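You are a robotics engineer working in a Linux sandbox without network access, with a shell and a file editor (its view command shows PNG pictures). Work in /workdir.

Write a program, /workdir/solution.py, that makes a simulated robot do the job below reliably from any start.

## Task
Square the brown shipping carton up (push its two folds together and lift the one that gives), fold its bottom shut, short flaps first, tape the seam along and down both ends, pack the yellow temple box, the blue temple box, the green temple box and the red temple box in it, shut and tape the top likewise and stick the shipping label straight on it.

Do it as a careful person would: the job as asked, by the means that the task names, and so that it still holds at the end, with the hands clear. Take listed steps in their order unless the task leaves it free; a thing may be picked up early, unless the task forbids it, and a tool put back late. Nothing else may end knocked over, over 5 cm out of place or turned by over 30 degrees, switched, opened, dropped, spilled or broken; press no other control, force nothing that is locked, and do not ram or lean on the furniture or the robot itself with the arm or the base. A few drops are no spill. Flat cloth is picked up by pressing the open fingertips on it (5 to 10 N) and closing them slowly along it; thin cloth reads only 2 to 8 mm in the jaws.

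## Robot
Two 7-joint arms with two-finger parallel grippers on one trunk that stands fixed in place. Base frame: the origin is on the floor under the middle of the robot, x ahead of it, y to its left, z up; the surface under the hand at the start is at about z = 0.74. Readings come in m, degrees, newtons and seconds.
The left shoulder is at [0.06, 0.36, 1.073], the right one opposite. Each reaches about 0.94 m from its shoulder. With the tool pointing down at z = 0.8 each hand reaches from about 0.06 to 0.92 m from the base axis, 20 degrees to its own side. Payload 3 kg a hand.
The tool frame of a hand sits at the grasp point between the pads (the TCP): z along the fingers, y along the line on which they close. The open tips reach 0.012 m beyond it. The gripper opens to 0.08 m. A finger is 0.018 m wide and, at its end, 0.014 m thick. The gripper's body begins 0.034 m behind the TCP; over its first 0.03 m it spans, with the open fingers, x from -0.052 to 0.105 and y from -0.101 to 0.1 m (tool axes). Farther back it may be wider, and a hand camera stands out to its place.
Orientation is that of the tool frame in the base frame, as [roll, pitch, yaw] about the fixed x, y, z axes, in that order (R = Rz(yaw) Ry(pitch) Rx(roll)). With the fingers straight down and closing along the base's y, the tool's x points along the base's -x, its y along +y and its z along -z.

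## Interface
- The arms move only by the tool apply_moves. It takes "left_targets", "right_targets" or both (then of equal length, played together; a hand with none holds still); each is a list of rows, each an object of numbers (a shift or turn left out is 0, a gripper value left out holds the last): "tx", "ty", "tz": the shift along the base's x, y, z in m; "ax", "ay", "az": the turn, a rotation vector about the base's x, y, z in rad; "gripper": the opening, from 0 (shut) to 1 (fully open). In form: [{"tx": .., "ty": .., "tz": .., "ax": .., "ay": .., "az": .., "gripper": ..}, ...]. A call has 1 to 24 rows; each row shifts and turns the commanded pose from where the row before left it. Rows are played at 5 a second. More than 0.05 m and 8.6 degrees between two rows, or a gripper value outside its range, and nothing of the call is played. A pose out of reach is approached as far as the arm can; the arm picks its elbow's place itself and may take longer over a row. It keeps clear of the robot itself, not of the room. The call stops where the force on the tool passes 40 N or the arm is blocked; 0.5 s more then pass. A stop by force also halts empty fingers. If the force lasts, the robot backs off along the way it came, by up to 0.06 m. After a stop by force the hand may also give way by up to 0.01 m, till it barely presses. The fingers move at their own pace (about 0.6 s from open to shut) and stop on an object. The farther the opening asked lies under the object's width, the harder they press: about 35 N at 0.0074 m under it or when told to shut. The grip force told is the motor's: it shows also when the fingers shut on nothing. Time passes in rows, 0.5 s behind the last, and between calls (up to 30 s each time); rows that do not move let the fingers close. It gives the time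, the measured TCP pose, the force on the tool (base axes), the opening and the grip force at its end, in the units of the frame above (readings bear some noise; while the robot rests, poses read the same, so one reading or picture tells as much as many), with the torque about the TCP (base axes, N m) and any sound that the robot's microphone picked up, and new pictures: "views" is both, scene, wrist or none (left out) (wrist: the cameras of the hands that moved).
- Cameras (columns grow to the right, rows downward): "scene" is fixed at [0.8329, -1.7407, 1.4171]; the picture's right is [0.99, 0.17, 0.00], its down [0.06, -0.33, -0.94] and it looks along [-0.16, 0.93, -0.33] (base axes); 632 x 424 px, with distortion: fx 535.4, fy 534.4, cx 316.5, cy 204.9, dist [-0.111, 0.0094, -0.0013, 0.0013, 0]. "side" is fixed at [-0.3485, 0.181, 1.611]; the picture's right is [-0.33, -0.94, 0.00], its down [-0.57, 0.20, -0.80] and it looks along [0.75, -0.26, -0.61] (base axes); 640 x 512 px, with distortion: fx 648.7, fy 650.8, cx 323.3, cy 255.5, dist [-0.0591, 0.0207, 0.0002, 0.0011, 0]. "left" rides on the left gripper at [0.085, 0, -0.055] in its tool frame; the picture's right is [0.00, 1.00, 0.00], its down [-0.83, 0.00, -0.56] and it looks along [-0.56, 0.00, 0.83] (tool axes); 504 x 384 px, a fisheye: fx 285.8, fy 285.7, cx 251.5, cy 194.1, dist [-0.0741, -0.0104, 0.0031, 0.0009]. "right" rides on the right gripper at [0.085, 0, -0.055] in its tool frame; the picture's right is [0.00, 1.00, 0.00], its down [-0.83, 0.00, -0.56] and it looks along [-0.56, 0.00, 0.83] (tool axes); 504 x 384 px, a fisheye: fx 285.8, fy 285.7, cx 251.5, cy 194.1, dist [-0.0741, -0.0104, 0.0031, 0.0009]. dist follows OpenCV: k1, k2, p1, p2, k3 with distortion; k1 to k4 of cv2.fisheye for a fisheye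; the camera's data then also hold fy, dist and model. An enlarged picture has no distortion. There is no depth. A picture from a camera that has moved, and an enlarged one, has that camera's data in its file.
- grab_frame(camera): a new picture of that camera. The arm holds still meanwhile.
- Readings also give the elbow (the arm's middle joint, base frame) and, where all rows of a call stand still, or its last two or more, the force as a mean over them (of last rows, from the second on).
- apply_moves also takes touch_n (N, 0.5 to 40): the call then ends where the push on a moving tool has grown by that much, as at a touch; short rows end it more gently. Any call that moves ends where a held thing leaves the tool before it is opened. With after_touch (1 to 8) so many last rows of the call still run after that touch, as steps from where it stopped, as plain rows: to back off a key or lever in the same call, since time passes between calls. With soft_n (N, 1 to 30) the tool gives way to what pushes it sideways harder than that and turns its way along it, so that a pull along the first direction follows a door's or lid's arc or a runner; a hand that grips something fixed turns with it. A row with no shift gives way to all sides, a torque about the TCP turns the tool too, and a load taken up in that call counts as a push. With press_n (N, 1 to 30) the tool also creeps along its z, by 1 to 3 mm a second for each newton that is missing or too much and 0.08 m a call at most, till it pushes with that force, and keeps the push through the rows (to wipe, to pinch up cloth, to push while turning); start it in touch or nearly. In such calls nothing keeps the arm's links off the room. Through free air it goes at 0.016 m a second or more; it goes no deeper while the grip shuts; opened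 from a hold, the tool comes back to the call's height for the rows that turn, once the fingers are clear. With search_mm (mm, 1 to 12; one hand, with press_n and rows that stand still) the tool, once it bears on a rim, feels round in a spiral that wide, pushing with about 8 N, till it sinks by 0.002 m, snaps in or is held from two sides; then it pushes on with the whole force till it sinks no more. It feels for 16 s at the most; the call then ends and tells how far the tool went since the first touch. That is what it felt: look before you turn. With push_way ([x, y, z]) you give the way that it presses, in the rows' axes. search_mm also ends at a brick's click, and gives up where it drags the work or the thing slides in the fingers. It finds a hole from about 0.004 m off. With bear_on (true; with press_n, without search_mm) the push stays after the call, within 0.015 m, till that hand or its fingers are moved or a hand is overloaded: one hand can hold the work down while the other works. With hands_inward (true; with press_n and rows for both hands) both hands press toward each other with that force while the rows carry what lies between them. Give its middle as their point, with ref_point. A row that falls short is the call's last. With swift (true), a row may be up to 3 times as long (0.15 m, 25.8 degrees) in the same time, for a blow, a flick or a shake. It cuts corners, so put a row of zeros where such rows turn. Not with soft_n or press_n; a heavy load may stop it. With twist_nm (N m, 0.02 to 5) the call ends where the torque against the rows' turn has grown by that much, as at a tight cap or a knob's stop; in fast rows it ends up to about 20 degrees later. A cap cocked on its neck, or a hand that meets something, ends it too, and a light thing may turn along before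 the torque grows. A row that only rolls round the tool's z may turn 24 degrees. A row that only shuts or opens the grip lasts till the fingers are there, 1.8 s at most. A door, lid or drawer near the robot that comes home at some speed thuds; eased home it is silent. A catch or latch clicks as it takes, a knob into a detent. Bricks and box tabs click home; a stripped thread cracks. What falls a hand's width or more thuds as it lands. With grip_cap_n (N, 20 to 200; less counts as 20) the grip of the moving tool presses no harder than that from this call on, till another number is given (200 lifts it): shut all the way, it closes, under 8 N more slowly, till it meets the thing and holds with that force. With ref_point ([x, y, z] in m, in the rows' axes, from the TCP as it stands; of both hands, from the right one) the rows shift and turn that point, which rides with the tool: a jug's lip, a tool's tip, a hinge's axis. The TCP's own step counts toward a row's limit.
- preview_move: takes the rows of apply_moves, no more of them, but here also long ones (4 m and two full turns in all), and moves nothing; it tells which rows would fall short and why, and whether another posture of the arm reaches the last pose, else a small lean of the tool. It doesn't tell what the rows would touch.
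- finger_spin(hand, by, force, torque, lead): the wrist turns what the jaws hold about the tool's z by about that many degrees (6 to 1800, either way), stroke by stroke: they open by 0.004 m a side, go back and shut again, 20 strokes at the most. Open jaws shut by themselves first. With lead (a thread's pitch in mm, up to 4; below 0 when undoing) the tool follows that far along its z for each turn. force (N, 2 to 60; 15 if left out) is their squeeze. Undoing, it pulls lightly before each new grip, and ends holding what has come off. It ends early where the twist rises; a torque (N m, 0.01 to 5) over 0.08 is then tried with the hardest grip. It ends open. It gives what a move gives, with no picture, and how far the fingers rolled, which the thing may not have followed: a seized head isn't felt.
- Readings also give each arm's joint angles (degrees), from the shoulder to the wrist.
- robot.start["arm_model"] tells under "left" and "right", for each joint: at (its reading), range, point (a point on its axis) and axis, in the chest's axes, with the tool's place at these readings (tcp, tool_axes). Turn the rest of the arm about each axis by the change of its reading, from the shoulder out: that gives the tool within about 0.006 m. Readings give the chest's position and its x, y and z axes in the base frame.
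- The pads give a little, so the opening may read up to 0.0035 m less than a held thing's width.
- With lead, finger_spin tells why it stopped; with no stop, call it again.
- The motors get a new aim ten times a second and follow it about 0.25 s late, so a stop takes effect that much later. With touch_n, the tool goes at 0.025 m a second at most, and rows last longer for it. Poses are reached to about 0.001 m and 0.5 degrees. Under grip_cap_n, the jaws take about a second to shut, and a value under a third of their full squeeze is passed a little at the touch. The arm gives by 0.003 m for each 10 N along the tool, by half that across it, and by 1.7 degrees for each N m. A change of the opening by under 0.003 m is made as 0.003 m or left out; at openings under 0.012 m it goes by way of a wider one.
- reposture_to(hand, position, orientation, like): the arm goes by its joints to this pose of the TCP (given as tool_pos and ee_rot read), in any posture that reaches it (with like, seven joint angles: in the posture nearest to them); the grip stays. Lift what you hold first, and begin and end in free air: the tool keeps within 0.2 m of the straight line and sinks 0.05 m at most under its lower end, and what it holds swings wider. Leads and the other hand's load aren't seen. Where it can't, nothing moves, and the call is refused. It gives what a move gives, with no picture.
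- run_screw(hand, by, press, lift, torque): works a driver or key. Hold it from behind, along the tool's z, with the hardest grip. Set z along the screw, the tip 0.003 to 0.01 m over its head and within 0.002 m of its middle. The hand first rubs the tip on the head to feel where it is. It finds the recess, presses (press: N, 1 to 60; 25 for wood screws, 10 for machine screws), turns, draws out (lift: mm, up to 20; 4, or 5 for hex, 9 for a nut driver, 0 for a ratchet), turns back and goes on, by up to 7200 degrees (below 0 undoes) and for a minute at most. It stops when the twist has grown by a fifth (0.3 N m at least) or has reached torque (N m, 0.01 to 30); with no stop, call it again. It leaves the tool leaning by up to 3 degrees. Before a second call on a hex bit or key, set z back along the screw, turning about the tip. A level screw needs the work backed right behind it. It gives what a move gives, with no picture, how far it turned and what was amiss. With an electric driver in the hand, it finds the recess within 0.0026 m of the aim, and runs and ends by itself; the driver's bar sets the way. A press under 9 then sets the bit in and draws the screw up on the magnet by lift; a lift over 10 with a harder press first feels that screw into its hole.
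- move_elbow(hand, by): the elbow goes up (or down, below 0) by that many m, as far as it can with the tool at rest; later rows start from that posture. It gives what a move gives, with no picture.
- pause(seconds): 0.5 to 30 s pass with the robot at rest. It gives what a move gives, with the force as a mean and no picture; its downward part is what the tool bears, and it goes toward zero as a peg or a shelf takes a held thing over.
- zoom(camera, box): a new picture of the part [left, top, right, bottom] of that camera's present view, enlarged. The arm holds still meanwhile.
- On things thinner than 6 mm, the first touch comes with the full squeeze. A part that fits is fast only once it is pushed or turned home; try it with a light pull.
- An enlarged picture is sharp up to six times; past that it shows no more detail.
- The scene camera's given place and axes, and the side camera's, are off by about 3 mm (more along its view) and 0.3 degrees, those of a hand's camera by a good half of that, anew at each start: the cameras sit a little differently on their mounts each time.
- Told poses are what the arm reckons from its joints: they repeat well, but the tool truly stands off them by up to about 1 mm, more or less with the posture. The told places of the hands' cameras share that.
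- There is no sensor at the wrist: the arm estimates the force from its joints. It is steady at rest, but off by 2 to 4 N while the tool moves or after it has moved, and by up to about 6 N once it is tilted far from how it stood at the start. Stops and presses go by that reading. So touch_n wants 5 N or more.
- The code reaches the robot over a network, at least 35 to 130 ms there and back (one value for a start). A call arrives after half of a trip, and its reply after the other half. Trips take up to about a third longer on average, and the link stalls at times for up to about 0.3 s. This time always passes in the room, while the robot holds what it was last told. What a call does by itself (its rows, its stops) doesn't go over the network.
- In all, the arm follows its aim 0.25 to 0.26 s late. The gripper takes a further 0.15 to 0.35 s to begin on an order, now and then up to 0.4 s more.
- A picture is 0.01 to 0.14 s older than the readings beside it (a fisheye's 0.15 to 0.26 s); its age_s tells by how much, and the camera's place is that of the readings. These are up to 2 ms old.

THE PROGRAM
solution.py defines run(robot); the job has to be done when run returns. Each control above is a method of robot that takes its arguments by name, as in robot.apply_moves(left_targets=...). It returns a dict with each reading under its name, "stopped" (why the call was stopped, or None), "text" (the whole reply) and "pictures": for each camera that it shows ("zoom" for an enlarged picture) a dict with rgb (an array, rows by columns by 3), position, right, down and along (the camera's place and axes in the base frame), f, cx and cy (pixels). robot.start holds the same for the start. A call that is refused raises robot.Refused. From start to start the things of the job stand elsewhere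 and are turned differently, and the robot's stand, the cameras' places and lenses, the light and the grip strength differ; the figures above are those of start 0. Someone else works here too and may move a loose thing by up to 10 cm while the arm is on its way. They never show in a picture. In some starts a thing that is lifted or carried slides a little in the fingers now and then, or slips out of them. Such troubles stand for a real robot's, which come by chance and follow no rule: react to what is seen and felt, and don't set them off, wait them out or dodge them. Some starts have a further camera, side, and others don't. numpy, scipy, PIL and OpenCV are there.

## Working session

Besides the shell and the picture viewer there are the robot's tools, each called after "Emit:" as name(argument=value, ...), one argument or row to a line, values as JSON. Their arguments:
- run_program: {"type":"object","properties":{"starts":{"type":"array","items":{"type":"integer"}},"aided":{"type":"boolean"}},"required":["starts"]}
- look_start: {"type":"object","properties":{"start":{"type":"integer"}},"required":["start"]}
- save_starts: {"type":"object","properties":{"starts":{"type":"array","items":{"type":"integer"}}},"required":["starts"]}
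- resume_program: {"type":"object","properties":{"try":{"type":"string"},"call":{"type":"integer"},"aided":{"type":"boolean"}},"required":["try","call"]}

Start 0 reads:
t: 0.0
left_tool_pos: [0.4604, 0.1525, 1.0146]
left_ee_rot: [-180.0, 0.0, 179.9]
left_ft_force: [0.0, 0.0, 0.0]
left_moment: [0.0, 0.0, 0.0]
left_width: 0.08
left_gripper_force: 0.1
left_joint angles: [20.2, -12.5, 7.1, 141.4, 2.0, 51.0, 25.8]
left_elbow: [0.067, 0.346, 1.3991]
right_tool_pos: [0.4929, -0.3273, 1.0236]
right_ee_rot: [-180.0, 0.0, 180.0]
right_ft_force: [0.0, 0.0, 0.0]
right_moment: [0.0, 0.0, 0.0]
right_width: 0.08
right_gripper_force: 0.1
right_joint angles: [-0.5, -16.1, 4.8, 143.7, 1.7, 52.4, 3.0]
right_elbow: [0.051, -0.3531, 1.3991]
chest position: [-0.0, -0.0, 1.0729]
chest axes: [[1.0, -0.0002, 0.0], [0.0002, 1.0, 0.0], [0.0, 0.0, 1.0]]
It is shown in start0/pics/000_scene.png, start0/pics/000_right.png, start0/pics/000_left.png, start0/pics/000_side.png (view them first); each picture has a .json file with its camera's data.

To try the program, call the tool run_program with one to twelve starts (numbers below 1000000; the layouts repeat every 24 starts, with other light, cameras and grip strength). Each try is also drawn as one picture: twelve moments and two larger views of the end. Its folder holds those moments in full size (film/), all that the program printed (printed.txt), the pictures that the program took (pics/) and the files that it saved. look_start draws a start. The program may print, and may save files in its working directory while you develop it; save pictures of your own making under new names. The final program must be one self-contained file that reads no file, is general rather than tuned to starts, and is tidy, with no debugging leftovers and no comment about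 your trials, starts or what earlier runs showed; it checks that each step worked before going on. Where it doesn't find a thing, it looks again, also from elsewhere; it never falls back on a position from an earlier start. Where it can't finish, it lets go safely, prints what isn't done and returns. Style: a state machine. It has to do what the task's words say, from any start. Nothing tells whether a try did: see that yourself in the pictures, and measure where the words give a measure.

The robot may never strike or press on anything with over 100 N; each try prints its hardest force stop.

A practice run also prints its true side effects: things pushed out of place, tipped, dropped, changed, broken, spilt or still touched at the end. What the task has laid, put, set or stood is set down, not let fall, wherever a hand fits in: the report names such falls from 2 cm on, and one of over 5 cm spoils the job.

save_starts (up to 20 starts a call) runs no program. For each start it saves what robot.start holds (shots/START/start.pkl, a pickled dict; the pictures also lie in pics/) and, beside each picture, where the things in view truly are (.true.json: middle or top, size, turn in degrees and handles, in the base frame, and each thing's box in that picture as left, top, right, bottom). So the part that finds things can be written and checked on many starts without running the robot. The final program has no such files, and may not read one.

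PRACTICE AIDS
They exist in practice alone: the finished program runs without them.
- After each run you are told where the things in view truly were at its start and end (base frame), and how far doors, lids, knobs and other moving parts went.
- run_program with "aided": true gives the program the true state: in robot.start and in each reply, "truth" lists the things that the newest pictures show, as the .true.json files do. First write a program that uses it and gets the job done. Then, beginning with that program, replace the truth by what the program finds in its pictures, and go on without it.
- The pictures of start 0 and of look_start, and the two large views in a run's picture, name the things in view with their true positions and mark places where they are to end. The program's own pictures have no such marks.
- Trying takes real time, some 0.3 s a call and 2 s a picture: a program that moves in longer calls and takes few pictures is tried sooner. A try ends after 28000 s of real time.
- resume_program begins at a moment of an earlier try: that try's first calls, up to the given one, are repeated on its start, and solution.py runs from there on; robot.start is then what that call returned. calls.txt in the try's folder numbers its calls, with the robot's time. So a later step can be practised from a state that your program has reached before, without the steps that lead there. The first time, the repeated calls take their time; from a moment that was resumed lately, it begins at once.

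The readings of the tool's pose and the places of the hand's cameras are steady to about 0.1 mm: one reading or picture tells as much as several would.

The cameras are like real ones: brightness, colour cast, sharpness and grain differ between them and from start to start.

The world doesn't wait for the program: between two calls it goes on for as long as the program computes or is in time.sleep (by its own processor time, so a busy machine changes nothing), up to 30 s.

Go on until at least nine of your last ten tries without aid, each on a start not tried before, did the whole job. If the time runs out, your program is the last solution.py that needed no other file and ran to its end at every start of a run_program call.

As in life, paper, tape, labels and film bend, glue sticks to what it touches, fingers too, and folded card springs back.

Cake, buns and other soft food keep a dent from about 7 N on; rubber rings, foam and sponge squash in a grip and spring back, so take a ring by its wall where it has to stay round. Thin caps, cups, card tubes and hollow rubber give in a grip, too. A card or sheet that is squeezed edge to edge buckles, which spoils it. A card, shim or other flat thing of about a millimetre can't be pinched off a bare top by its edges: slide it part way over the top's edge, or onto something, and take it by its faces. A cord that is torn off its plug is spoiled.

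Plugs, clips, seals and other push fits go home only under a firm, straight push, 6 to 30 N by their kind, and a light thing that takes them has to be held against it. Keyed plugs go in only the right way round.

```bash
cd /workdir; ls -laR . | head -50; nproc; free -g; python3 -V
```

```text
.:
total 16
drwxr-xr-x  4 agent agent 4096 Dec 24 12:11 .
drwxr-xr-x 22 root  root  4096 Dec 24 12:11 ..
drwxr-xr-x  2 agent agent 4096 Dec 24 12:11 pics
drwxr-xr-x  3 agent agent 4096 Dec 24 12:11 start0

./pics:
total 8
drwxr-xr-x 2 agent agent 4096 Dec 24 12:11 .
drwxr-xr-x 4 agent agent 4096 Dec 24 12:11 ..

./start0:
total 12
drwxr-xr-x 3 agent agent 4096 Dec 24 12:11 .
drwxr-xr-x 4 agent agent 4096 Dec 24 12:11 ..
drwxr-xr-x 2 agent agent 4096 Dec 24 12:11 pics

./start0/pics:
total 1312
drwxr-xr-x 2 agent agent   4096 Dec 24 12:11 .
drwxr-xr-x 3 agent agent   4096 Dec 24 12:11 ..
-rw-r--r-- 1 agent agent    274 Jan  1  1970 000_left.json
-rw-r--r-- 1 agent agent 252750 Jan  1  1970 000_left.png
-rw-r--r-- 1 agent agent    273 Jan  1  1970 000_right.json
-rw-r--r-- 1 agent agent 285662 Jan  1  1970 000_right.png
-rw-r--r-- 1 agent agent    276 Jan  1  1970 000_scene.json
-rw-r--r-- 1 agent agent 347558 Jan  1  1970 000_scene.png
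-rw-r--r-- 1 agent agent    272 Jan  1  1970 000_side.json
-rw-r--r-- 1 agent agent 429551 Jan  1  1970 000_side.png
2
               total        used        free      shared  buff/cache   available
Mem:               3           0           3           0           0           3
Swap:              0           0           0
Python 3.13.15
```

View /workdir/start0/pics/000_scene.png

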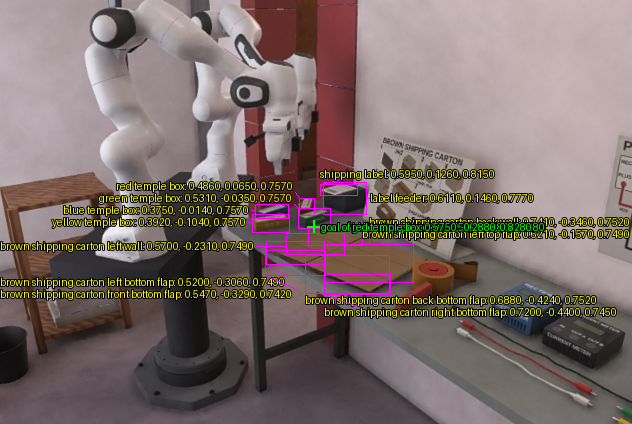

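View /workdir/start0/pics/000_side.png

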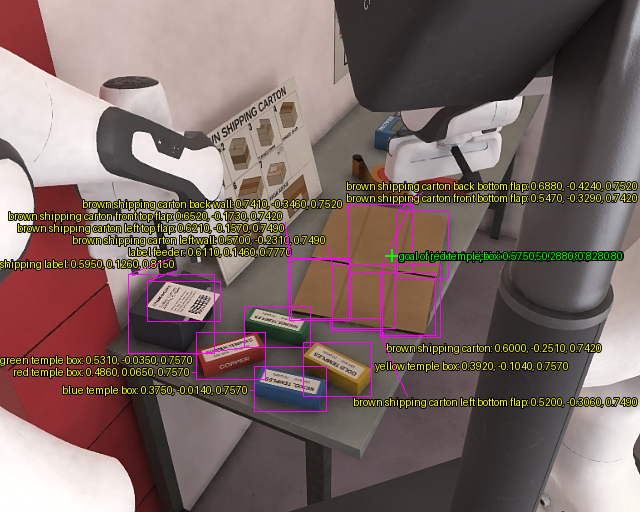

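View /workdir/start0/pics/000_left.png

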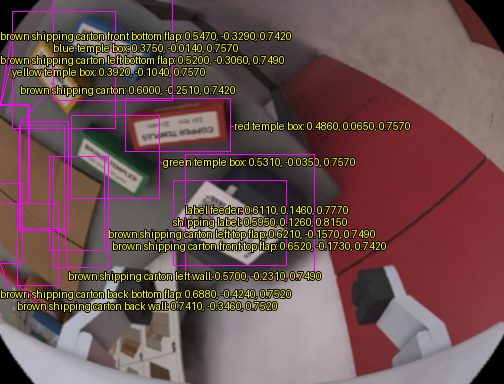

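View /workdir/start0/pics/000_right.png

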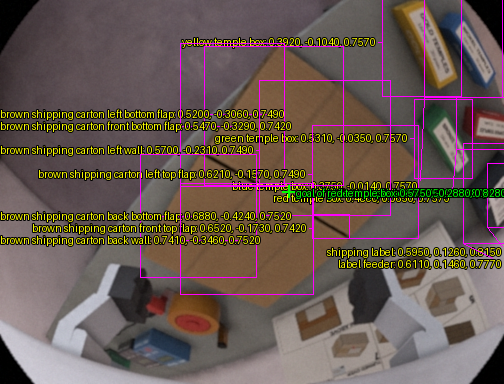

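Emit:
save_starts(
  starts=[0,1,2,3,4,5,6,7,8,9,10,11],
)

```text
shots/0: start.pkl, pics/000_scene.true.json, pics/000_right.true.json, pics/000_left.true.json, pics/000_side.true.json
shots/1: start.pkl, pics/000_scene.true.json, pics/000_right.true.json, pics/000_left.true.json, pics/000_side.true.json
shots/2: start.pkl, pics/000_scene.true.json, pics/000_right.true.json, pics/000_left.true.json, pics/000_side.true.json
shots/3: start.pkl, pics/000_scene.true.json, pics/000_right.true.json, pics/000_left.true.json, pics/000_side.true.json
shots/4: start.pkl, pics/000_scene.true.json, pics/000_right.true.json, pics/000_left.true.json, pics/000_side.true.json
shots/5: start.pkl, pics/000_scene.true.json, pics/000_right.true.json, pics/000_left.true.json, pics/000_side.true.json
shots/6: start.pkl, pics/000_scene.true.json, pics/000_right.true.json, pics/000_left.true.json, pics/000_side.true.json
shots/7: start.pkl, pics/000_scene.true.json, pics/000_right.true.json, pics/000_left.true.json, pics/000_side.true.json
shots/8: start.pkl, pics/000_scene.true.json, pics/000_right.true.json, pics/000_left.true.json, pics/000_side.true.json
shots/9: start.pkl, pics/000_scene.true.json, pics/000_right.true.json, pics/000_left.true.json, pics/000_side.true.json
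shots/10: start.pkl, pics/000_scene.true.json, pics/000_right.true.json, pics/000_left.true.json, pics/000_side.true.json
shots/11: start.pkl, pics/000_scene.true.json, pics/000_right.true.json, pics/000_left.true.json, pics/000_side.true.json
```

```bash
cd /workdir; cat start0/pics/*.json; pip list 2>/dev/null
```

```text
{"position": [0.3746, 0.1518, 1.0704], "right": [0.0012, 1.0, -0.0001], "down": [0.8267, -0.0009, 0.5628], "along": [0.5628, -0.0008, -0.8267], "f": 285.8, "cx": 251.5, "cy": 194.1, "fy": 285.7, "dist": [-0.0741, -0.0104, 0.0031, 0.0009], "model": "fisheye", "age_s": 0.219}{"position": [0.4079, -0.3281, 1.0788], "right": [-0.0004, 1.0, 0.0001], "down": [0.8269, 0.0002, 0.5624], "along": [0.5624, 0.0002, -0.8269], "f": 285.8, "cx": 251.5, "cy": 194.1, "fy": 285.7, "dist": [-0.0741, -0.0104, 0.0031, 0.0009], "model": "fisheye", "age_s": 0.185}{"position": [0.8329, -1.7407, 1.4171], "right": [0.9857, 0.1683, 0.0], "down": [0.0561, -0.3287, -0.9427], "along": [-0.1587, 0.9293, -0.3335], "f": 535.4, "cx": 316.5, "cy": 204.9, "fy": 534.4, "dist": [-0.111, 0.0094, -0.0013, 0.0013, 0], "model": "radial", "age_s": 0.124}{"position": [-0.3485, 0.181, 1.611], "right": [-0.333, -0.9429, 0.0], "down": [-0.572, 0.202, -0.795], "along": [0.7496, -0.2647, -0.6066], "f": 648.7, "cx": 323.3, "cy": 255.5, "fy": 650.8, "dist": [-0.0591, 0.0207, 0.0002, 0.0011, 0], "model": "radial", "age_s": 0.074}
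```

```bash
cd /workdir; ls shots/0 shots/0/pics; cat shots/0/pics/000_scene.true.json; python3 -c "
import pickle
s=pickle.load(open('shots/0/start.pkl','rb'))
for k,v in s.items():
    if k=='pictures':
        for c,p in v.items(): print(c,{a:(b if a!='rgb' else b.shape) for a,b in p.items()})
    else: print(k,':',v)
"; python3 -m pip list 2>/dev/null; python3 -c "import cv2,scipy,numpy,PIL; print(cv2.__version__,scipy.__version__,numpy.__version__,PIL.__version__)"; python3 -c "import matplotlib"
```

```text
shots/0:
pics
start.pkl

shots/0/pics:
000_left.json
000_left.png
000_left.true.json
000_right.json
000_right.png
000_right.true.json
000_scene.json
000_scene.png
000_scene.true.json
000_side.json
000_side.png
000_side.true.json
{"time_s": 0.0, "things": [{"name": "brown shipping carton", "centre": [0.6, -0.251, 0.742], "size": [0.24, 0.101, 0.004], "yaw": -34.0, "tilt": 0, "foot_top_z": [0.74, 0.743]}, {"name": "yellow temple box", "centre": [0.392, -0.104, 0.757], "size": [0.116, 0.042, 0.034], "yaw": 36.0, "tilt": 0, "foot_top_z": [0.74, 0.774], "box": [252, 214, 289, 232]}, {"name": "brown shipping carton inside", "top": [0.575, -0.288, 0.828], "size": [0.228, 0.158], "yaw": -34.0}, {"name": "blue temple box", "centre": [0.375, -0.014, 0.757], "size": [0.116, 0.042, 0.034], "yaw": 54.0, "tilt": 0, "foot_top_z": [0.74, 0.774], "box": [255, 204, 288, 218]}, {"name": "green temple box", "centre": [0.531, -0.035, 0.757], "size": [0.116, 0.042, 0.034], "yaw": 52.0, "tilt": 0, "foot_top_z": [0.74, 0.774], "box": [298, 208, 330, 228]}, {"name": "red temple box", "centre": [0.486, 0.065, 0.757], "size": [0.116, 0.042, 0.034], "yaw": -86.0, "tilt": 0, "foot_top_z": [0.74, 0.774], "box": [299, 198, 314, 215]}, {"name": "shipping label", "centre": [0.595, 0.126, 0.815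], "size": [0.076, 0.114, 0.0], "yaw": -38.0, "tilt": 0, "foot_top_z": [0.814, 0.816], "box": [320, 184, 357, 195]}, {"name": "brown shipping carton left bottom flap", "centre": [0.52, -0.306, 0.749], "handles": [[0.523, -0.35, 0.75]], "moves": "turns", "axis": [0.83, -0.56, 0.03], "pivot": [0.544, -0.27, 0.749], "now": 0.0, "shut_open": [90.0, 0.0], "box": [266, 241, 324, 264]}, {"name": "label feeder", "centre": [0.611, 0.146, 0.777], "size": [0.12, 0.118, 0.075], "yaw": -38.0, "tilt": 0, "foot_top_z": [0.74, 0.815], "box": [323, 182, 366, 214]}, {"name": "brown shipping carton front bottom flap", "centre": [0.547, -0.329, 0.742], "handles": [[0.495, -0.336, 0.742]], "moves": "turns", "axis": [-0.83, 0.56, 0.0], "pivot": [0.571, -0.293, 0.742], "now": 0.0, "shut_open": [90.0, 0.0], "box": [265, 250, 325, 275]}, {"name": "brown shipping carton left wall", "centre": [0.57, -0.231, 0.749], "moves": "turns", "axis": [-0.56, -0.83, 0.0], "pivot": [0.641, -0.279, 0.75], "now": 2.0, "shut_open": [90.0, 0.0], "box": [286, 233, 344, 254]}, {"name": "brown shipping carton left top flap", "centre": [0.621, -0.157, 0.749], "handles": [[0.64, -0.128, 0.749]], "moves": "turns", "axis": [-0.83, 0.56, -0.03], "pivot": [0.596, -0.193, 0.749], "now": 0.0, "shut_open": [90.0, 0.0], "box": [308, 226, 362, 245]}, {"name": "brown shipping carton back bottom flap", "centre": [0.688, -0.424, 0.752], "handles": [[0.701, -0.474, 0.752]], "moves": "turns", "axis": [0.83, -0.56, 0.0], "pivot": [0.712, -0.388, 0.752], "now": 0.0, "shut_open": [90.0, 0.0], "box": [305, 255, 389, 293]}, {"name": "brown shipping carton front top flap", "centre": [0.652, -0.173, 0.742], "handles": [[0.671, -0.144, 0.742]], "moves": "turns", "axis": [0.83, -0.56, 0.0], "pivot": [0.628, -0.209, 0.742], "now": 0.0, "shut_open":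 [90.0, 0.0]}, {"name": "brown shipping carton back wall", "centre": [0.741, -0.346, 0.752], "moves": "turns", "axis": [-0.56, -0.83, 0.0], "pivot": [0.84, -0.413, 0.75], "now": 178.0, "shut_open": [90.0, 0.0], "box": [324, 244, 413, 282]}, {"name": "brown shipping carton right bottom flap", "centre": [0.72, -0.44, 0.745], "handles": [[0.677, -0.454, 0.744]], "moves": "turns", "axis": [-0.83, 0.56, -0.03], "pivot": [0.744, -0.404, 0.745], "now": -0.0, "shut_open": [90.0, 0.0], "box": [324, 274, 390, 294]}]}stopped : None
text : t: 0.0
left_tool_pos: [0.4604, 0.1525, 1.0146]
left_ee_rot: [-180.0, 0.0, 179.9]
left_ft_force: [0.0, 0.0, 0.0]
left_moment: [0.0, 0.0, 0.0]
left_width: 0.08
left_gripper_force: 0.1
left_joint angles: [20.2, -12.5, 7.1, 141.4, 2.0, 51.0, 25.8]
left_elbow: [0.067, 0.346, 1.3991]
right_tool_pos: [0.4929, -0.3273, 1.0236]
right_ee_rot: [-180.0, 0.0, 180.0]
right_ft_force: [0.0, 0.0, 0.0]
right_moment: [0.0, 0.0, 0.0]
right_width: 0.08
right_gripper_force: 0.1
right_joint angles: [-0.5, -16.1, 4.8, 143.7, 1.7, 52.4, 3.0]
right_elbow: [0.051, -0.3531, 1.3991]
chest position: [-0.0, -0.0, 1.0729]
chest axes: [[1.0, -0.0002, 0.0], [0.0002, 1.0, 0.0], [0.0, 0.0, 1.0]]
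t : 0.0
left_tool_pos : [0.4604, 0.1525, 1.0146]
left_ee_rot : [-180.0, 0.0, 179.9]
left_ft_force : [0.0, 0.0, 0.0]
left_moment : [0.0, 0.0, 0.0]
left_width : 0.08
left_gripper_force : 0.1
left_joint angles : [20.2, -12.5, 7.1, 141.4, 2.0, 51.0, 25.8]
left_elbow : [0.067, 0.346, 1.3991]
right_tool_pos : [0.4929, -0.3273, 1.0236]
right_ee_rot : [-180.0, 0.0, 180.0]
right_ft_force : [0.0, 0.0, 0.0]
right_moment : [0.0, 0.0, 0.0]
right_width : 0.08
right_gripper_force : 0.1
right_joint angles : [-0.5, -16.1, 4.8, 143.7, 1.7, 52.4, 3.0]
right_elbow : [0.051, -0.3531, 1.3991]
chest position : [-0.0, -0.0, 1.0729]
chest axes : [[1.0, -0.0002, 0.0], [0.0002, 1.0, 0.0], [0.0, 0.0, 1.0]]
scene {'position': array([ 0.8329, -1.7407,  1.4171]), 'right': array([0.9857, 0.1683, 0.    ]), 'down': array([ 0.0561, -0.3287, -0.9427]), 'along': array([-0.1587,  0.9293, -0.3335]), 'f': 535.4, 'cx': 316.5, 'cy': 204.9, 'fy': 534.4, 'dist': array([-0.111 ,  0.0094, -0.0013,  0.0013,  0.    ]), 'model': 'radial', 'age_s': 0.124, 'rgb': (424, 632, 3)}
right {'position': array([ 0.4079, -0.3281,  1.0788]), 'right': array([-4.e-04,  1.e+00,  1.e-04]), 'down': array([8.269e-01, 2.000e-04, 5.624e-01]), 'along': array([ 5.624e-01,  2.000e-04, -8.269e-01]), 'f': 285.8, 'cx': 251.5, 'cy': 194.1, 'fy': 285.7, 'dist': array([-0.0741, -0.0104,  0.0031,  0.0009]), 'model': 'fisheye', 'age_s': 0.185, 'rgb': (384, 504, 3)}
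left {'position': array([0.3746, 0.1518, 1.0704]), 'right': array([ 1.2e-03,  1.0e+00, -1.0e-04]), 'down': array([ 0.8267, -0.0009,  0.5628]), 'along': array([ 5.628e-01, -8.000e-04, -8.267e-01]), 'f': 285.8, 'cx': 251.5, 'cy': 194.1, 'fy': 285.7, 'dist': array([-0.0741, -0.0104,  0.0031,  0.0009]), 'model': 'fisheye', 'age_s': 0.219, 'rgb': (384, 504, 3)}
side {'position': array([-0.3485,  0.181 ,  1.611 ]), 'right': array([-0.333 , -0.9429,  0.    ]), 'down': array([-0.572,  0.202, -0.795]), 'along': array([ 0.7496, -0.2647, -0.6066]), 'f': 648.7, 'cx': 323.3, 'cy': 255.5, 'fy': 650.8, 'dist': array([-0.0591,  0.0207,  0.0002,  0.0011,  0.    ]), 'model': 'radial', 'age_s': 0.074, 'rgb': (512, 640, 3)}
arm_model : {'left': {'at': [20.21, -12.49, 7.08, 141.41, 1.96, 51.01, 25.83], 'range': [[-164.0, 164.0], [-99.0, 99.0], [-164.0, 164.0], [6.0, 174.0], [-164.0, 164.0], [-33.0, 179.0], [-209.0, 119.0]], 'point': [[0.06, 0.36, 0.0], [0.06, 0.36, 0.0], [-0.0042, 0.3836, 0.3085], [0.0673, 0.3465, 0.3262], [0.3813, 0.1909, 0.1487], [0.3813, 0.1909, 0.1487], [0.4604, 0.1525, 0.0417]], 'axis': [[0.0, 0.0, -1.0], [0.3455, 0.9384, 0.0], [0.203, -0.0747, -0.9763], [0.4558, 0.8897, 0.0267], [-0.6992, 0.3394, 0.6292], [0.4368, 0.8996, 0.0001], [0.0001, -0.0002, 1.0]], 'slides': [False, False, False, False, False, False, False], 'tcp': [0.4604, 0.1525, -0.0583], 'tool_axes': [[-1.0, 0.0011, 0.0001], [0.0011, 1.0, 0.0002], [-0.0001, 0.0002, -1.0]]}, 'right': {'at': [-0.52, -16.1, 4.76, 143.68, 1.7, 52.41, 2.99], 'range': [[-164.0, 164.0], [-99.0, 99.0], [-164.0, 164.0], [6.0, 174.0], [-164.0, 164.0], [-33.0, 179.0], [-209.0, 119.0]], 'point': [[0.06, -0.36, 0.0], [0.06, -0.36, 0.0], [-0.0276, -0.3592, 0.3036], [0.0514, -0.3531, 0.3264], [0.4053, -0.3319, 0.1573], [0.4053, -0.3319, 0.1573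], [0.4931, -0.3272, 0.0503]], 'axis': [[0.0, 0.0, 1.0], [0.0091, 1.0, 0.0], [-0.2773, 0.0025, 0.9608], [-0.0708, 0.9972, -0.023], [0.791, 0.042, -0.6104], [-0.0527, 0.9986, 0.0004], [-0.0005, 0.0004, -1.0]], 'slides': [False, False, False, False, False, False, False], 'tcp': [0.4931, -0.3271, -0.0497], 'tool_axes': [[-1.0, -0.0006, 0.0005], [-0.0006, 1.0, 0.0004], [-0.0005, 0.0004, -1.0]]}}
4.12.0 1.16.1 2.3.5 12.3.0Traceback (most recent call last):
  File "<string>", line 1, in <module>
    import matplotlib
ModuleNotFoundError: No module named 'matplotlib'
```

Emit:
save_starts(
  starts=[12,13,14,15,16,17,18,19,20,21,22,23],
)

```text
shots/12: start.pkl, pics/000_scene.true.json, pics/000_right.true.json, pics/000_left.true.json, pics/000_side.true.json
shots/13: start.pkl, pics/000_scene.true.json, pics/000_right.true.json, pics/000_left.true.json, pics/000_side.true.json
shots/14: start.pkl, pics/000_scene.true.json, pics/000_right.true.json, pics/000_left.true.json, pics/000_side.true.json
shots/15: start.pkl, pics/000_scene.true.json, pics/000_right.true.json, pics/000_left.true.json, pics/000_side.true.json
shots/16: start.pkl, pics/000_scene.true.json, pics/000_right.true.json, pics/000_left.true.json, pics/000_side.true.json
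shots/17: start.pkl, pics/000_scene.true.json, pics/000_right.true.json, pics/000_left.true.json, pics/000_side.true.json
shots/18: start.pkl, pics/000_scene.true.json, pics/000_right.true.json, pics/000_left.true.json, pics/000_side.true.json
shots/19: start.pkl, pics/000_scene.true.json, pics/000_right.true.json, pics/000_left.true.json, pics/000_side.true.json
shots/20: start.pkl, pics/000_scene.true.json, pics/000_right.true.json, pics/000_left.true.json, pics/000_side.true.json
shots/21: start.pkl, pics/000_scene.true.json, pics/000_right.true.json, pics/000_left.true.json, pics/000_side.true.json
shots/22: start.pkl, pics/000_scene.true.json, pics/000_right.true.json, pics/000_left.true.json, pics/000_side.true.json
shots/23: start.pkl, pics/000_scene.true.json, pics/000_right.true.json, pics/000_left.true.json, pics/000_side.true.json
```

```bash
cd /workdir; mkdir -p dev; cat > dev/mos.py <<'E'
import sys, cv2, numpy as np
def mos(files, out, cols=3, w=632):
    ims=[]
    for f in files:
        im=cv2.imread(f)
        if im is None: im=np.zeros((100,100,3),np.uint8)
        s=w/im.shape[1]
        im=cv2.resize(im,None,fx=s,fy=s,interpolation=cv2.INTER_AREA if s<1 else cv2.INTER_CUBIC)
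        cv2.putText(im,'/'.join(f.split('/')[-3:]),(3,14),0,0.45,(0,255,255),1)
        ims.append(im)
    h=max(i.shape[0] for i in ims)
    rows=(len(ims)+cols-1)//cols
    M=np.zeros((rows*h,cols*w+2,3),np.uint8)
    for k,i in enumerate(ims):
        M[(k//cols)*h:(k//cols)*h+i.shape[0],(k%cols)*w:(k%cols)*w+i.shape[1]]=i
    cv2.imwrite(out,M)
if __name__=='__main__':
    mos(sys.argv[4:],sys.argv[1],int(sys.argv[2]),int(sys.argv[3]))
E
python3 dev/mos.py dev/m.png 3 632 shots/{0,1,2,3,4,5,6,7,8}/pics/000_scene.png
```

```text
(no output)
```

View /workdir/dev/m.png

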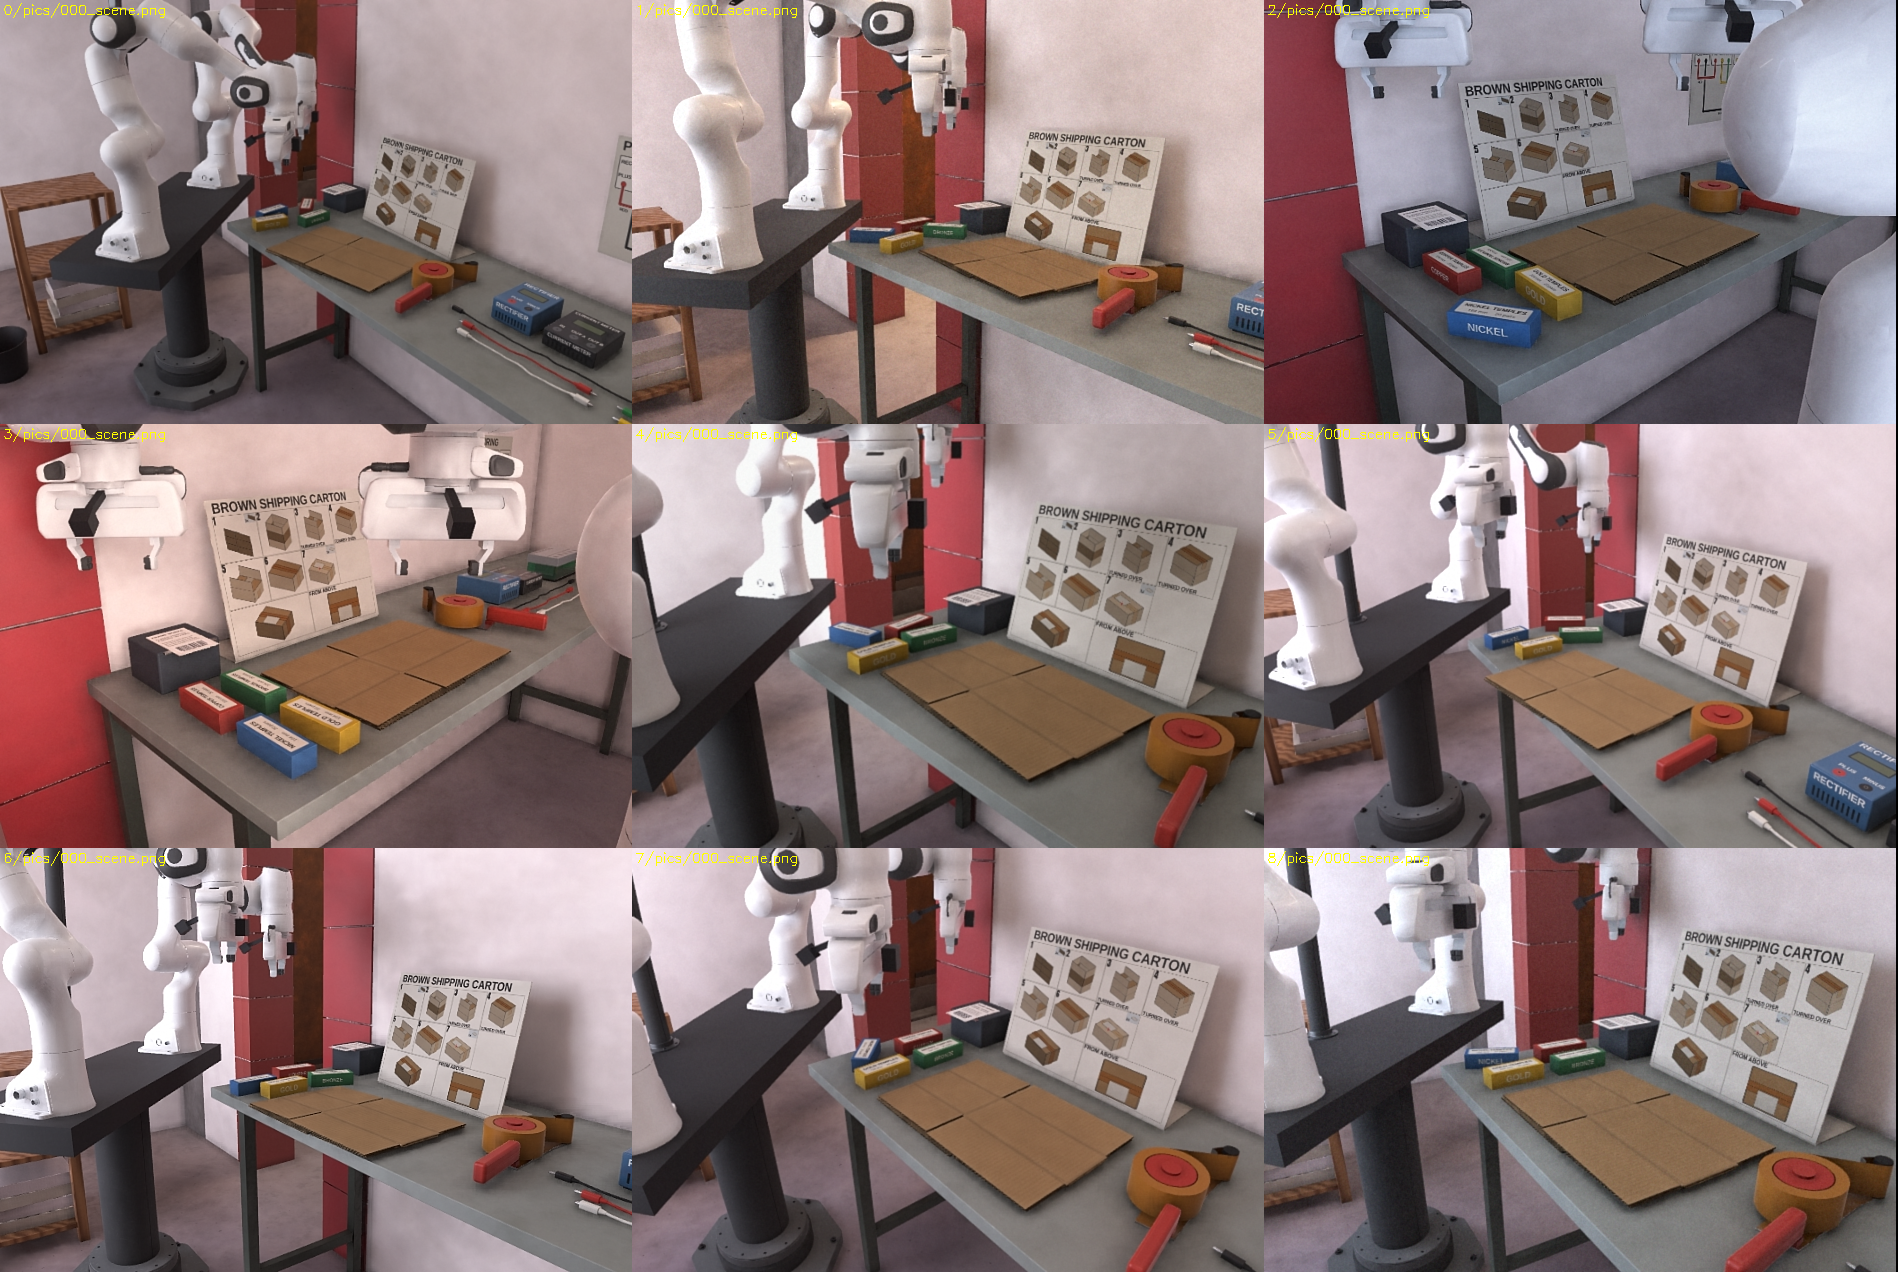

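```bash
cd /workdir; cat > dev/tab.py <<'E'
import json,glob,pickle
names={}
for s in range(24):
    T={}
    for f in glob.glob(f'shots/{s}/pics/*.true.json'):
        for t in json.load(open(f))['things']: T[t['name']]=t
    for n,t in T.items(): names.setdefault(n,{})[s]=t
for n,d in names.items():
    print(n,len(d))
    if 'flap' in n or 'wall' in n: continue
    if 'temple' in n and 'yellow' not in n: continue
    for s,t in d.items():
        print('   ',s,t.get('centre',t.get('top')),t.get('size'),t.get('yaw'),t.get('tilt'))
E
python3 dev/tab.py
```

```text
brown shipping carton 23
    0 [0.6, -0.251, 0.742] [0.24, 0.101, 0.004] -34.0 0
    1 [0.662, -0.24, 0.742] [0.24, 0.101, 0.004] -54.0 0
    2 [0.645, -0.168, 0.742] [0.24, 0.101, 0.004] -45.0 0
    3 [0.645, -0.168, 0.742] [0.24, 0.101, 0.004] -45.0 0
    4 [0.63, -0.195, 0.742] [0.24, 0.101, 0.004] -51.0 0
    5 [0.602, -0.241, 0.742] [0.24, 0.101, 0.004] -36.0 0
    7 [0.645, -0.168, 0.742] [0.24, 0.101, 0.004] -45.0 0
    8 [0.645, -0.239, 0.742] [0.24, 0.101, 0.004] -45.0 0
    9 [0.652, -0.176, 0.742] [0.24, 0.101, 0.004] -59.0 0
    10 [0.645, -0.168, 0.742] [0.24, 0.101, 0.004] -45.0 0
    11 [0.6, -0.248, 0.742] [0.24, 0.101, 0.004] -35.0 0
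    12 [0.628, -0.2, 0.742] [0.24, 0.101, 0.004] -34.0 0
    13 [0.574, -0.239, 0.742] [0.24, 0.101, 0.004] -45.0 0
    14 [0.645, -0.168, 0.742] [0.24, 0.101, 0.004] -45.0 0
    15 [0.645, -0.168, 0.742] [0.24, 0.101, 0.004] -45.0 0
    16 [0.645, -0.168, 0.742] [0.24, 0.101, 0.004] -45.0 0
    17 [0.645, -0.168, 0.742] [0.24, 0.101, 0.004] -45.0 0
    18 [0.645, -0.168, 0.742] [0.24, 0.101, 0.004] -45.0 0
    19 [0.645, -0.168, 0.742] [0.24, 0.101, 0.004] -45.0 0
    20 [0.624, -0.3, 0.742] [0.24, 0.101, 0.004] -30.0 0
    21 [0.645, -0.168, 0.742] [0.24, 0.101, 0.004] -45.0 0
    22 [0.603, -0.212, 0.742] [0.24, 0.101, 0.004] -47.0 0
    23 [0.563, -0.256, 0.742] [0.24, 0.101, 0.004] -31.0 0
yellow temple box 24
    0 [0.392, -0.104, 0.757] [0.116, 0.042, 0.034] 36.0 0
    1 [0.437, -0.193, 0.757] [0.116, 0.042, 0.034] 55.0 0
    2 [0.473, -0.083, 0.757] [0.116, 0.042, 0.034] -141.0 0
    3 [0.457, -0.094, 0.757] [0.116, 0.042, 0.034] 47.0 0
    4 [0.438, -0.14, 0.757] [0.116, 0.042, 0.034] 46.0 0
    5 [0.492, -0.093, 0.757] [0.116, 0.042, 0.034] 49.0 0
    6 [0.541, -0.151, 0.757] [0.116, 0.042, 0.034] 47.0 0
    7 [0.457, -0.094, 0.757] [0.116, 0.042, 0.034] 47.0 0
    8 [0.457, -0.165, 0.757] [0.116, 0.042, 0.034] 47.0 0
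    9 [0.427, -0.143, 0.757] [0.116, 0.042, 0.034] 56.0 0
    10 [0.457, -0.094, 0.757] [0.116, 0.042, 0.034] 47.0 0
    11 [0.459, -0.131, 0.757] [0.116, 0.042, 0.034] 36.0 0
    12 [0.456, -0.097, 0.757] [0.116, 0.042, 0.034] 40.0 0
    13 [0.404, -0.193, 0.757] [0.116, 0.042, 0.034] 51.0 0
    14 [0.457, -0.094, 0.757] [0.116, 0.042, 0.034] 47.0 0
    15 [0.457, -0.094, 0.757] [0.116, 0.042, 0.034] 47.0 0
    16 [0.457, -0.094, 0.757] [0.116, 0.042, 0.034] 47.0 0
    17 [0.457, -0.094, 0.757] [0.116, 0.042, 0.034] 47.0 0
    18 [0.449, -0.107, 0.757] [0.116, 0.042, 0.034] 76.0 0
    19 [0.457, -0.094, 0.757] [0.116, 0.042, 0.034] 47.0 0
    20 [0.453, -0.145, 0.757] [0.116, 0.042, 0.034] -146.0 0
    21 [0.457, -0.094, 0.757] [0.116, 0.042, 0.034] 47.0 0
    22 [0.454, -0.101, 0.757] [0.116, 0.042, 0.034] 38.0 0
    23 [0.42, -0.161, 0.757] [0.116, 0.042, 0.034] 46.0 0
brown shipping carton inside 24
    0 [0.575, -0.288, 0.828] [0.228, 0.158] -34.0 None
    1 [0.626, -0.266, 0.828] [0.228, 0.158] -54.0 None
    2 [0.613, -0.2, 0.828] [0.228, 0.158] -45.0 None
    3 [0.613, -0.2, 0.828] [0.228, 0.158] -45.0 None
    4 [0.595, -0.223, 0.828] [0.228, 0.158] -51.0 None
    5 [0.576, -0.277, 0.828] [0.228, 0.158] -36.0 None
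    6 [0.629, -0.294, 0.828] [0.228, 0.158] -45.0 None
    7 [0.613, -0.2, 0.828] [0.228, 0.158] -45.0 None
    8 [0.613, -0.271, 0.828] [0.228, 0.158] -45.0 None
    9 [0.614, -0.199, 0.828] [0.228, 0.158] -59.0 None
    10 [0.613, -0.2, 0.828] [0.228, 0.158] -45.0 None
    11 [0.574, -0.284, 0.828] [0.228, 0.158] -35.0 None
    12 [0.604, -0.237, 0.828] [0.228, 0.158] -34.0 None
    13 [0.543, -0.271, 0.828] [0.228, 0.158] -45.0 None
    14 [0.613, -0.2, 0.828] [0.228, 0.158] -45.0 None
    15 [0.613, -0.2, 0.828] [0.228, 0.158] -45.0 None
    16 [0.613, -0.2, 0.828] [0.228, 0.158] -45.0 None
    17 [0.613, -0.2, 0.828] [0.228, 0.158] -45.0 None
    18 [0.613, -0.2, 0.828] [0.228, 0.158] -45.0 None
    19 [0.613, -0.2, 0.828] [0.228, 0.158] -45.0 None
    20 [0.602, -0.339, 0.828] [0.228, 0.158] -30.0 None
    21 [0.613, -0.2, 0.828] [0.228, 0.158] -45.0 None
    22 [0.571, -0.242, 0.828] [0.228, 0.158] -47.0 None
    23 [0.54, -0.294, 0.828] [0.228, 0.158] -31.0 None
blue temple box 24
green temple box 24
red temple box 24
shipping label 24
    0 [0.595, 0.126, 0.815] [0.076, 0.114, 0.0] -38.0 0
    1 [0.621, 0.03, 0.815] [0.076, 0.114, 0.0] -55.0 0
    2 [0.634, 0.139, 0.815] [0.076, 0.114, 0.0] -45.0 0
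    3 [0.634, 0.139, 0.815] [0.076, 0.114, 0.0] -45.0 0
    4 [0.616, 0.08, 0.815] [0.076, 0.114, 0.0] -42.0 0
    5 [0.656, 0.141, 0.815] [0.076, 0.114, 0.0] -48.0 0
    6 [0.689, 0.113, 0.815] [0.076, 0.114, 0.0] -43.0 0
    7 [0.634, 0.139, 0.815] [0.076, 0.114, 0.0] -45.0 0
    8 [0.634, 0.069, 0.815] [0.076, 0.114, 0.0] -45.0 0
    9 [0.575, 0.122, 0.815] [0.076, 0.114, 0.0] -57.0 0
    10 [0.634, 0.139, 0.815] [0.076, 0.114, 0.0] -45.0 0
    11 [0.628, 0.159, 0.815] [0.076, 0.114, 0.0] -59.0 0
    12 [0.618, 0.144, 0.815] [0.076, 0.114, 0.0] -30.0 0
    13 [0.564, 0.068, 0.815] [0.076, 0.114, 0.0] -45.0 0
    14 [0.634, 0.139, 0.815] [0.076, 0.114, 0.0] -45.0 0
    15 [0.634, 0.139, 0.815] [0.076, 0.114, 0.0] -45.0 0
    16 [0.634, 0.139, 0.815] [0.076, 0.114, 0.0] -45.0 0
    17 [0.634, 0.139, 0.815] [0.076, 0.114, 0.0] -45.0 0
    18 [0.634, 0.139, 0.815] [0.076, 0.114, 0.0] -45.0 0
    19 [0.634, 0.139, 0.815] [0.076, 0.114, 0.0] -45.0 0
    20 [0.618, 0.087, 0.815] [0.076, 0.114, 0.0] -30.0 0
    21 [0.634, 0.139, 0.815] [0.076, 0.114, 0.0] -45.0 0
    22 [0.638, 0.157, 0.815] [0.076, 0.114, 0.0] -31.0 0
    23 [0.571, 0.098, 0.815] [0.076, 0.114, 0.0] -47.0 0
brown shipping carton left bottom flap 24
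label feeder 23
    0 [0.611, 0.146, 0.777] [0.12, 0.118, 0.075] -38.0 0
    1 [0.642, 0.045, 0.777] [0.12, 0.118, 0.075] -55.0 0
    2 [0.653, 0.158, 0.777] [0.12, 0.118, 0.075] -45.0 0
    3 [0.653, 0.158, 0.777] [0.12, 0.118, 0.075] -45.0 0
    4 [0.633, 0.099, 0.777] [0.12, 0.118, 0.075] -42.0 0
    5 [0.676, 0.158, 0.777] [0.12, 0.118, 0.075] -48.0 0
    6 [0.706, 0.132, 0.777] [0.12, 0.118, 0.075] -43.0 0
    7 [0.653, 0.158, 0.777] [0.12, 0.118, 0.075] -45.0 0
    8 [0.653, 0.087, 0.777] [0.12, 0.118, 0.075] -45.0 0
    9 [0.597, 0.136, 0.777] [0.12, 0.118, 0.075] -57.0 0
    10 [0.653, 0.158, 0.777] [0.12, 0.118, 0.075] -45.0 0
    11 [0.651, 0.173, 0.777] [0.12, 0.118, 0.075] -59.0 0
    12 [0.631, 0.166, 0.777] [0.12, 0.118, 0.075] -30.0 0
    13 [0.582, 0.087, 0.777] [0.12, 0.118, 0.075] -45.0 0
    15 [0.653, 0.158, 0.777] [0.12, 0.118, 0.075] -45.0 0
    16 [0.653, 0.158, 0.777] [0.12, 0.118, 0.075] -45.0 0
    17 [0.653, 0.158, 0.777] [0.12, 0.118, 0.075] -45.0 0
    18 [0.653, 0.158, 0.777] [0.12, 0.118, 0.075] -45.0 0
    19 [0.653, 0.158, 0.777] [0.12, 0.118, 0.075] -45.0 0
    20 [0.63, 0.11, 0.777] [0.12, 0.118, 0.075] -30.0 0
    21 [0.653, 0.158, 0.777] [0.12, 0.118, 0.075] -45.0 0
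    22 [0.651, 0.179, 0.777] [0.12, 0.118, 0.075] -31.0 0
    23 [0.59, 0.116, 0.777] [0.12, 0.118, 0.075] -47.0 0
brown shipping carton front bottom flap 24
brown shipping carton left wall 24
brown shipping carton left top flap 23
brown shipping carton back bottom flap 22
brown shipping carton front top flap 15
brown shipping carton back wall 22
brown shipping carton right bottom flap 21
brown shipping carton right wall 7
carton leaflet 2
    8 [0.902, -0.116, 0.888] [0.42, 0.115, 0.296] -45.0 0
    13 [0.831, -0.116, 0.888] [0.42, 0.115, 0.296] -45.0 0
brown shipping carton back top flap 2
```

Emit:
look_start(
  start=3,
)

```text
t: 0.0
left_tool_pos: [0.5058, 0.1841, 0.9805]
left_ee_rot: [180.0, 0.0, -180.0]
left_ft_force: [0.0, 0.0, 0.0]
left_moment: [0.0, 0.0, 0.0]
left_width: 0.0799
left_gripper_force: 0.0
left_joint angles: [15.9, -4.5, 5.6, 138.4, 0.6, 46.1, 21.1]
left_elbow: [0.1128, 0.3369, 1.3939]
right_tool_pos: [0.4548, -0.2454, 0.9846]
right_ee_rot: [-180.0, 0.0, -180.0]
right_ft_force: [0.0, 0.0, 0.0]
right_moment: [0.0, 0.0, 0.0]
right_width: 0.0799
right_gripper_force: 0.0
right_joint angles: [8.7, -16.6, 7.6, 150.5, 3.0, 45.9, 13.9]
right_elbow: [0.047, -0.3511, 1.399]
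chest position: [0.0001, 0.0, 1.0731]
chest axes: [[1.0, -0.0002, 0.0], [0.0002, 1.0, 0.0], [0.0, 0.0, 1.0]]
pictures: runs/003_start3/pics/000_scene.png, runs/003_start3/pics/000_right.png, runs/003_start3/pics/000_left.png, runs/003_start3/pics/000_side.png
```

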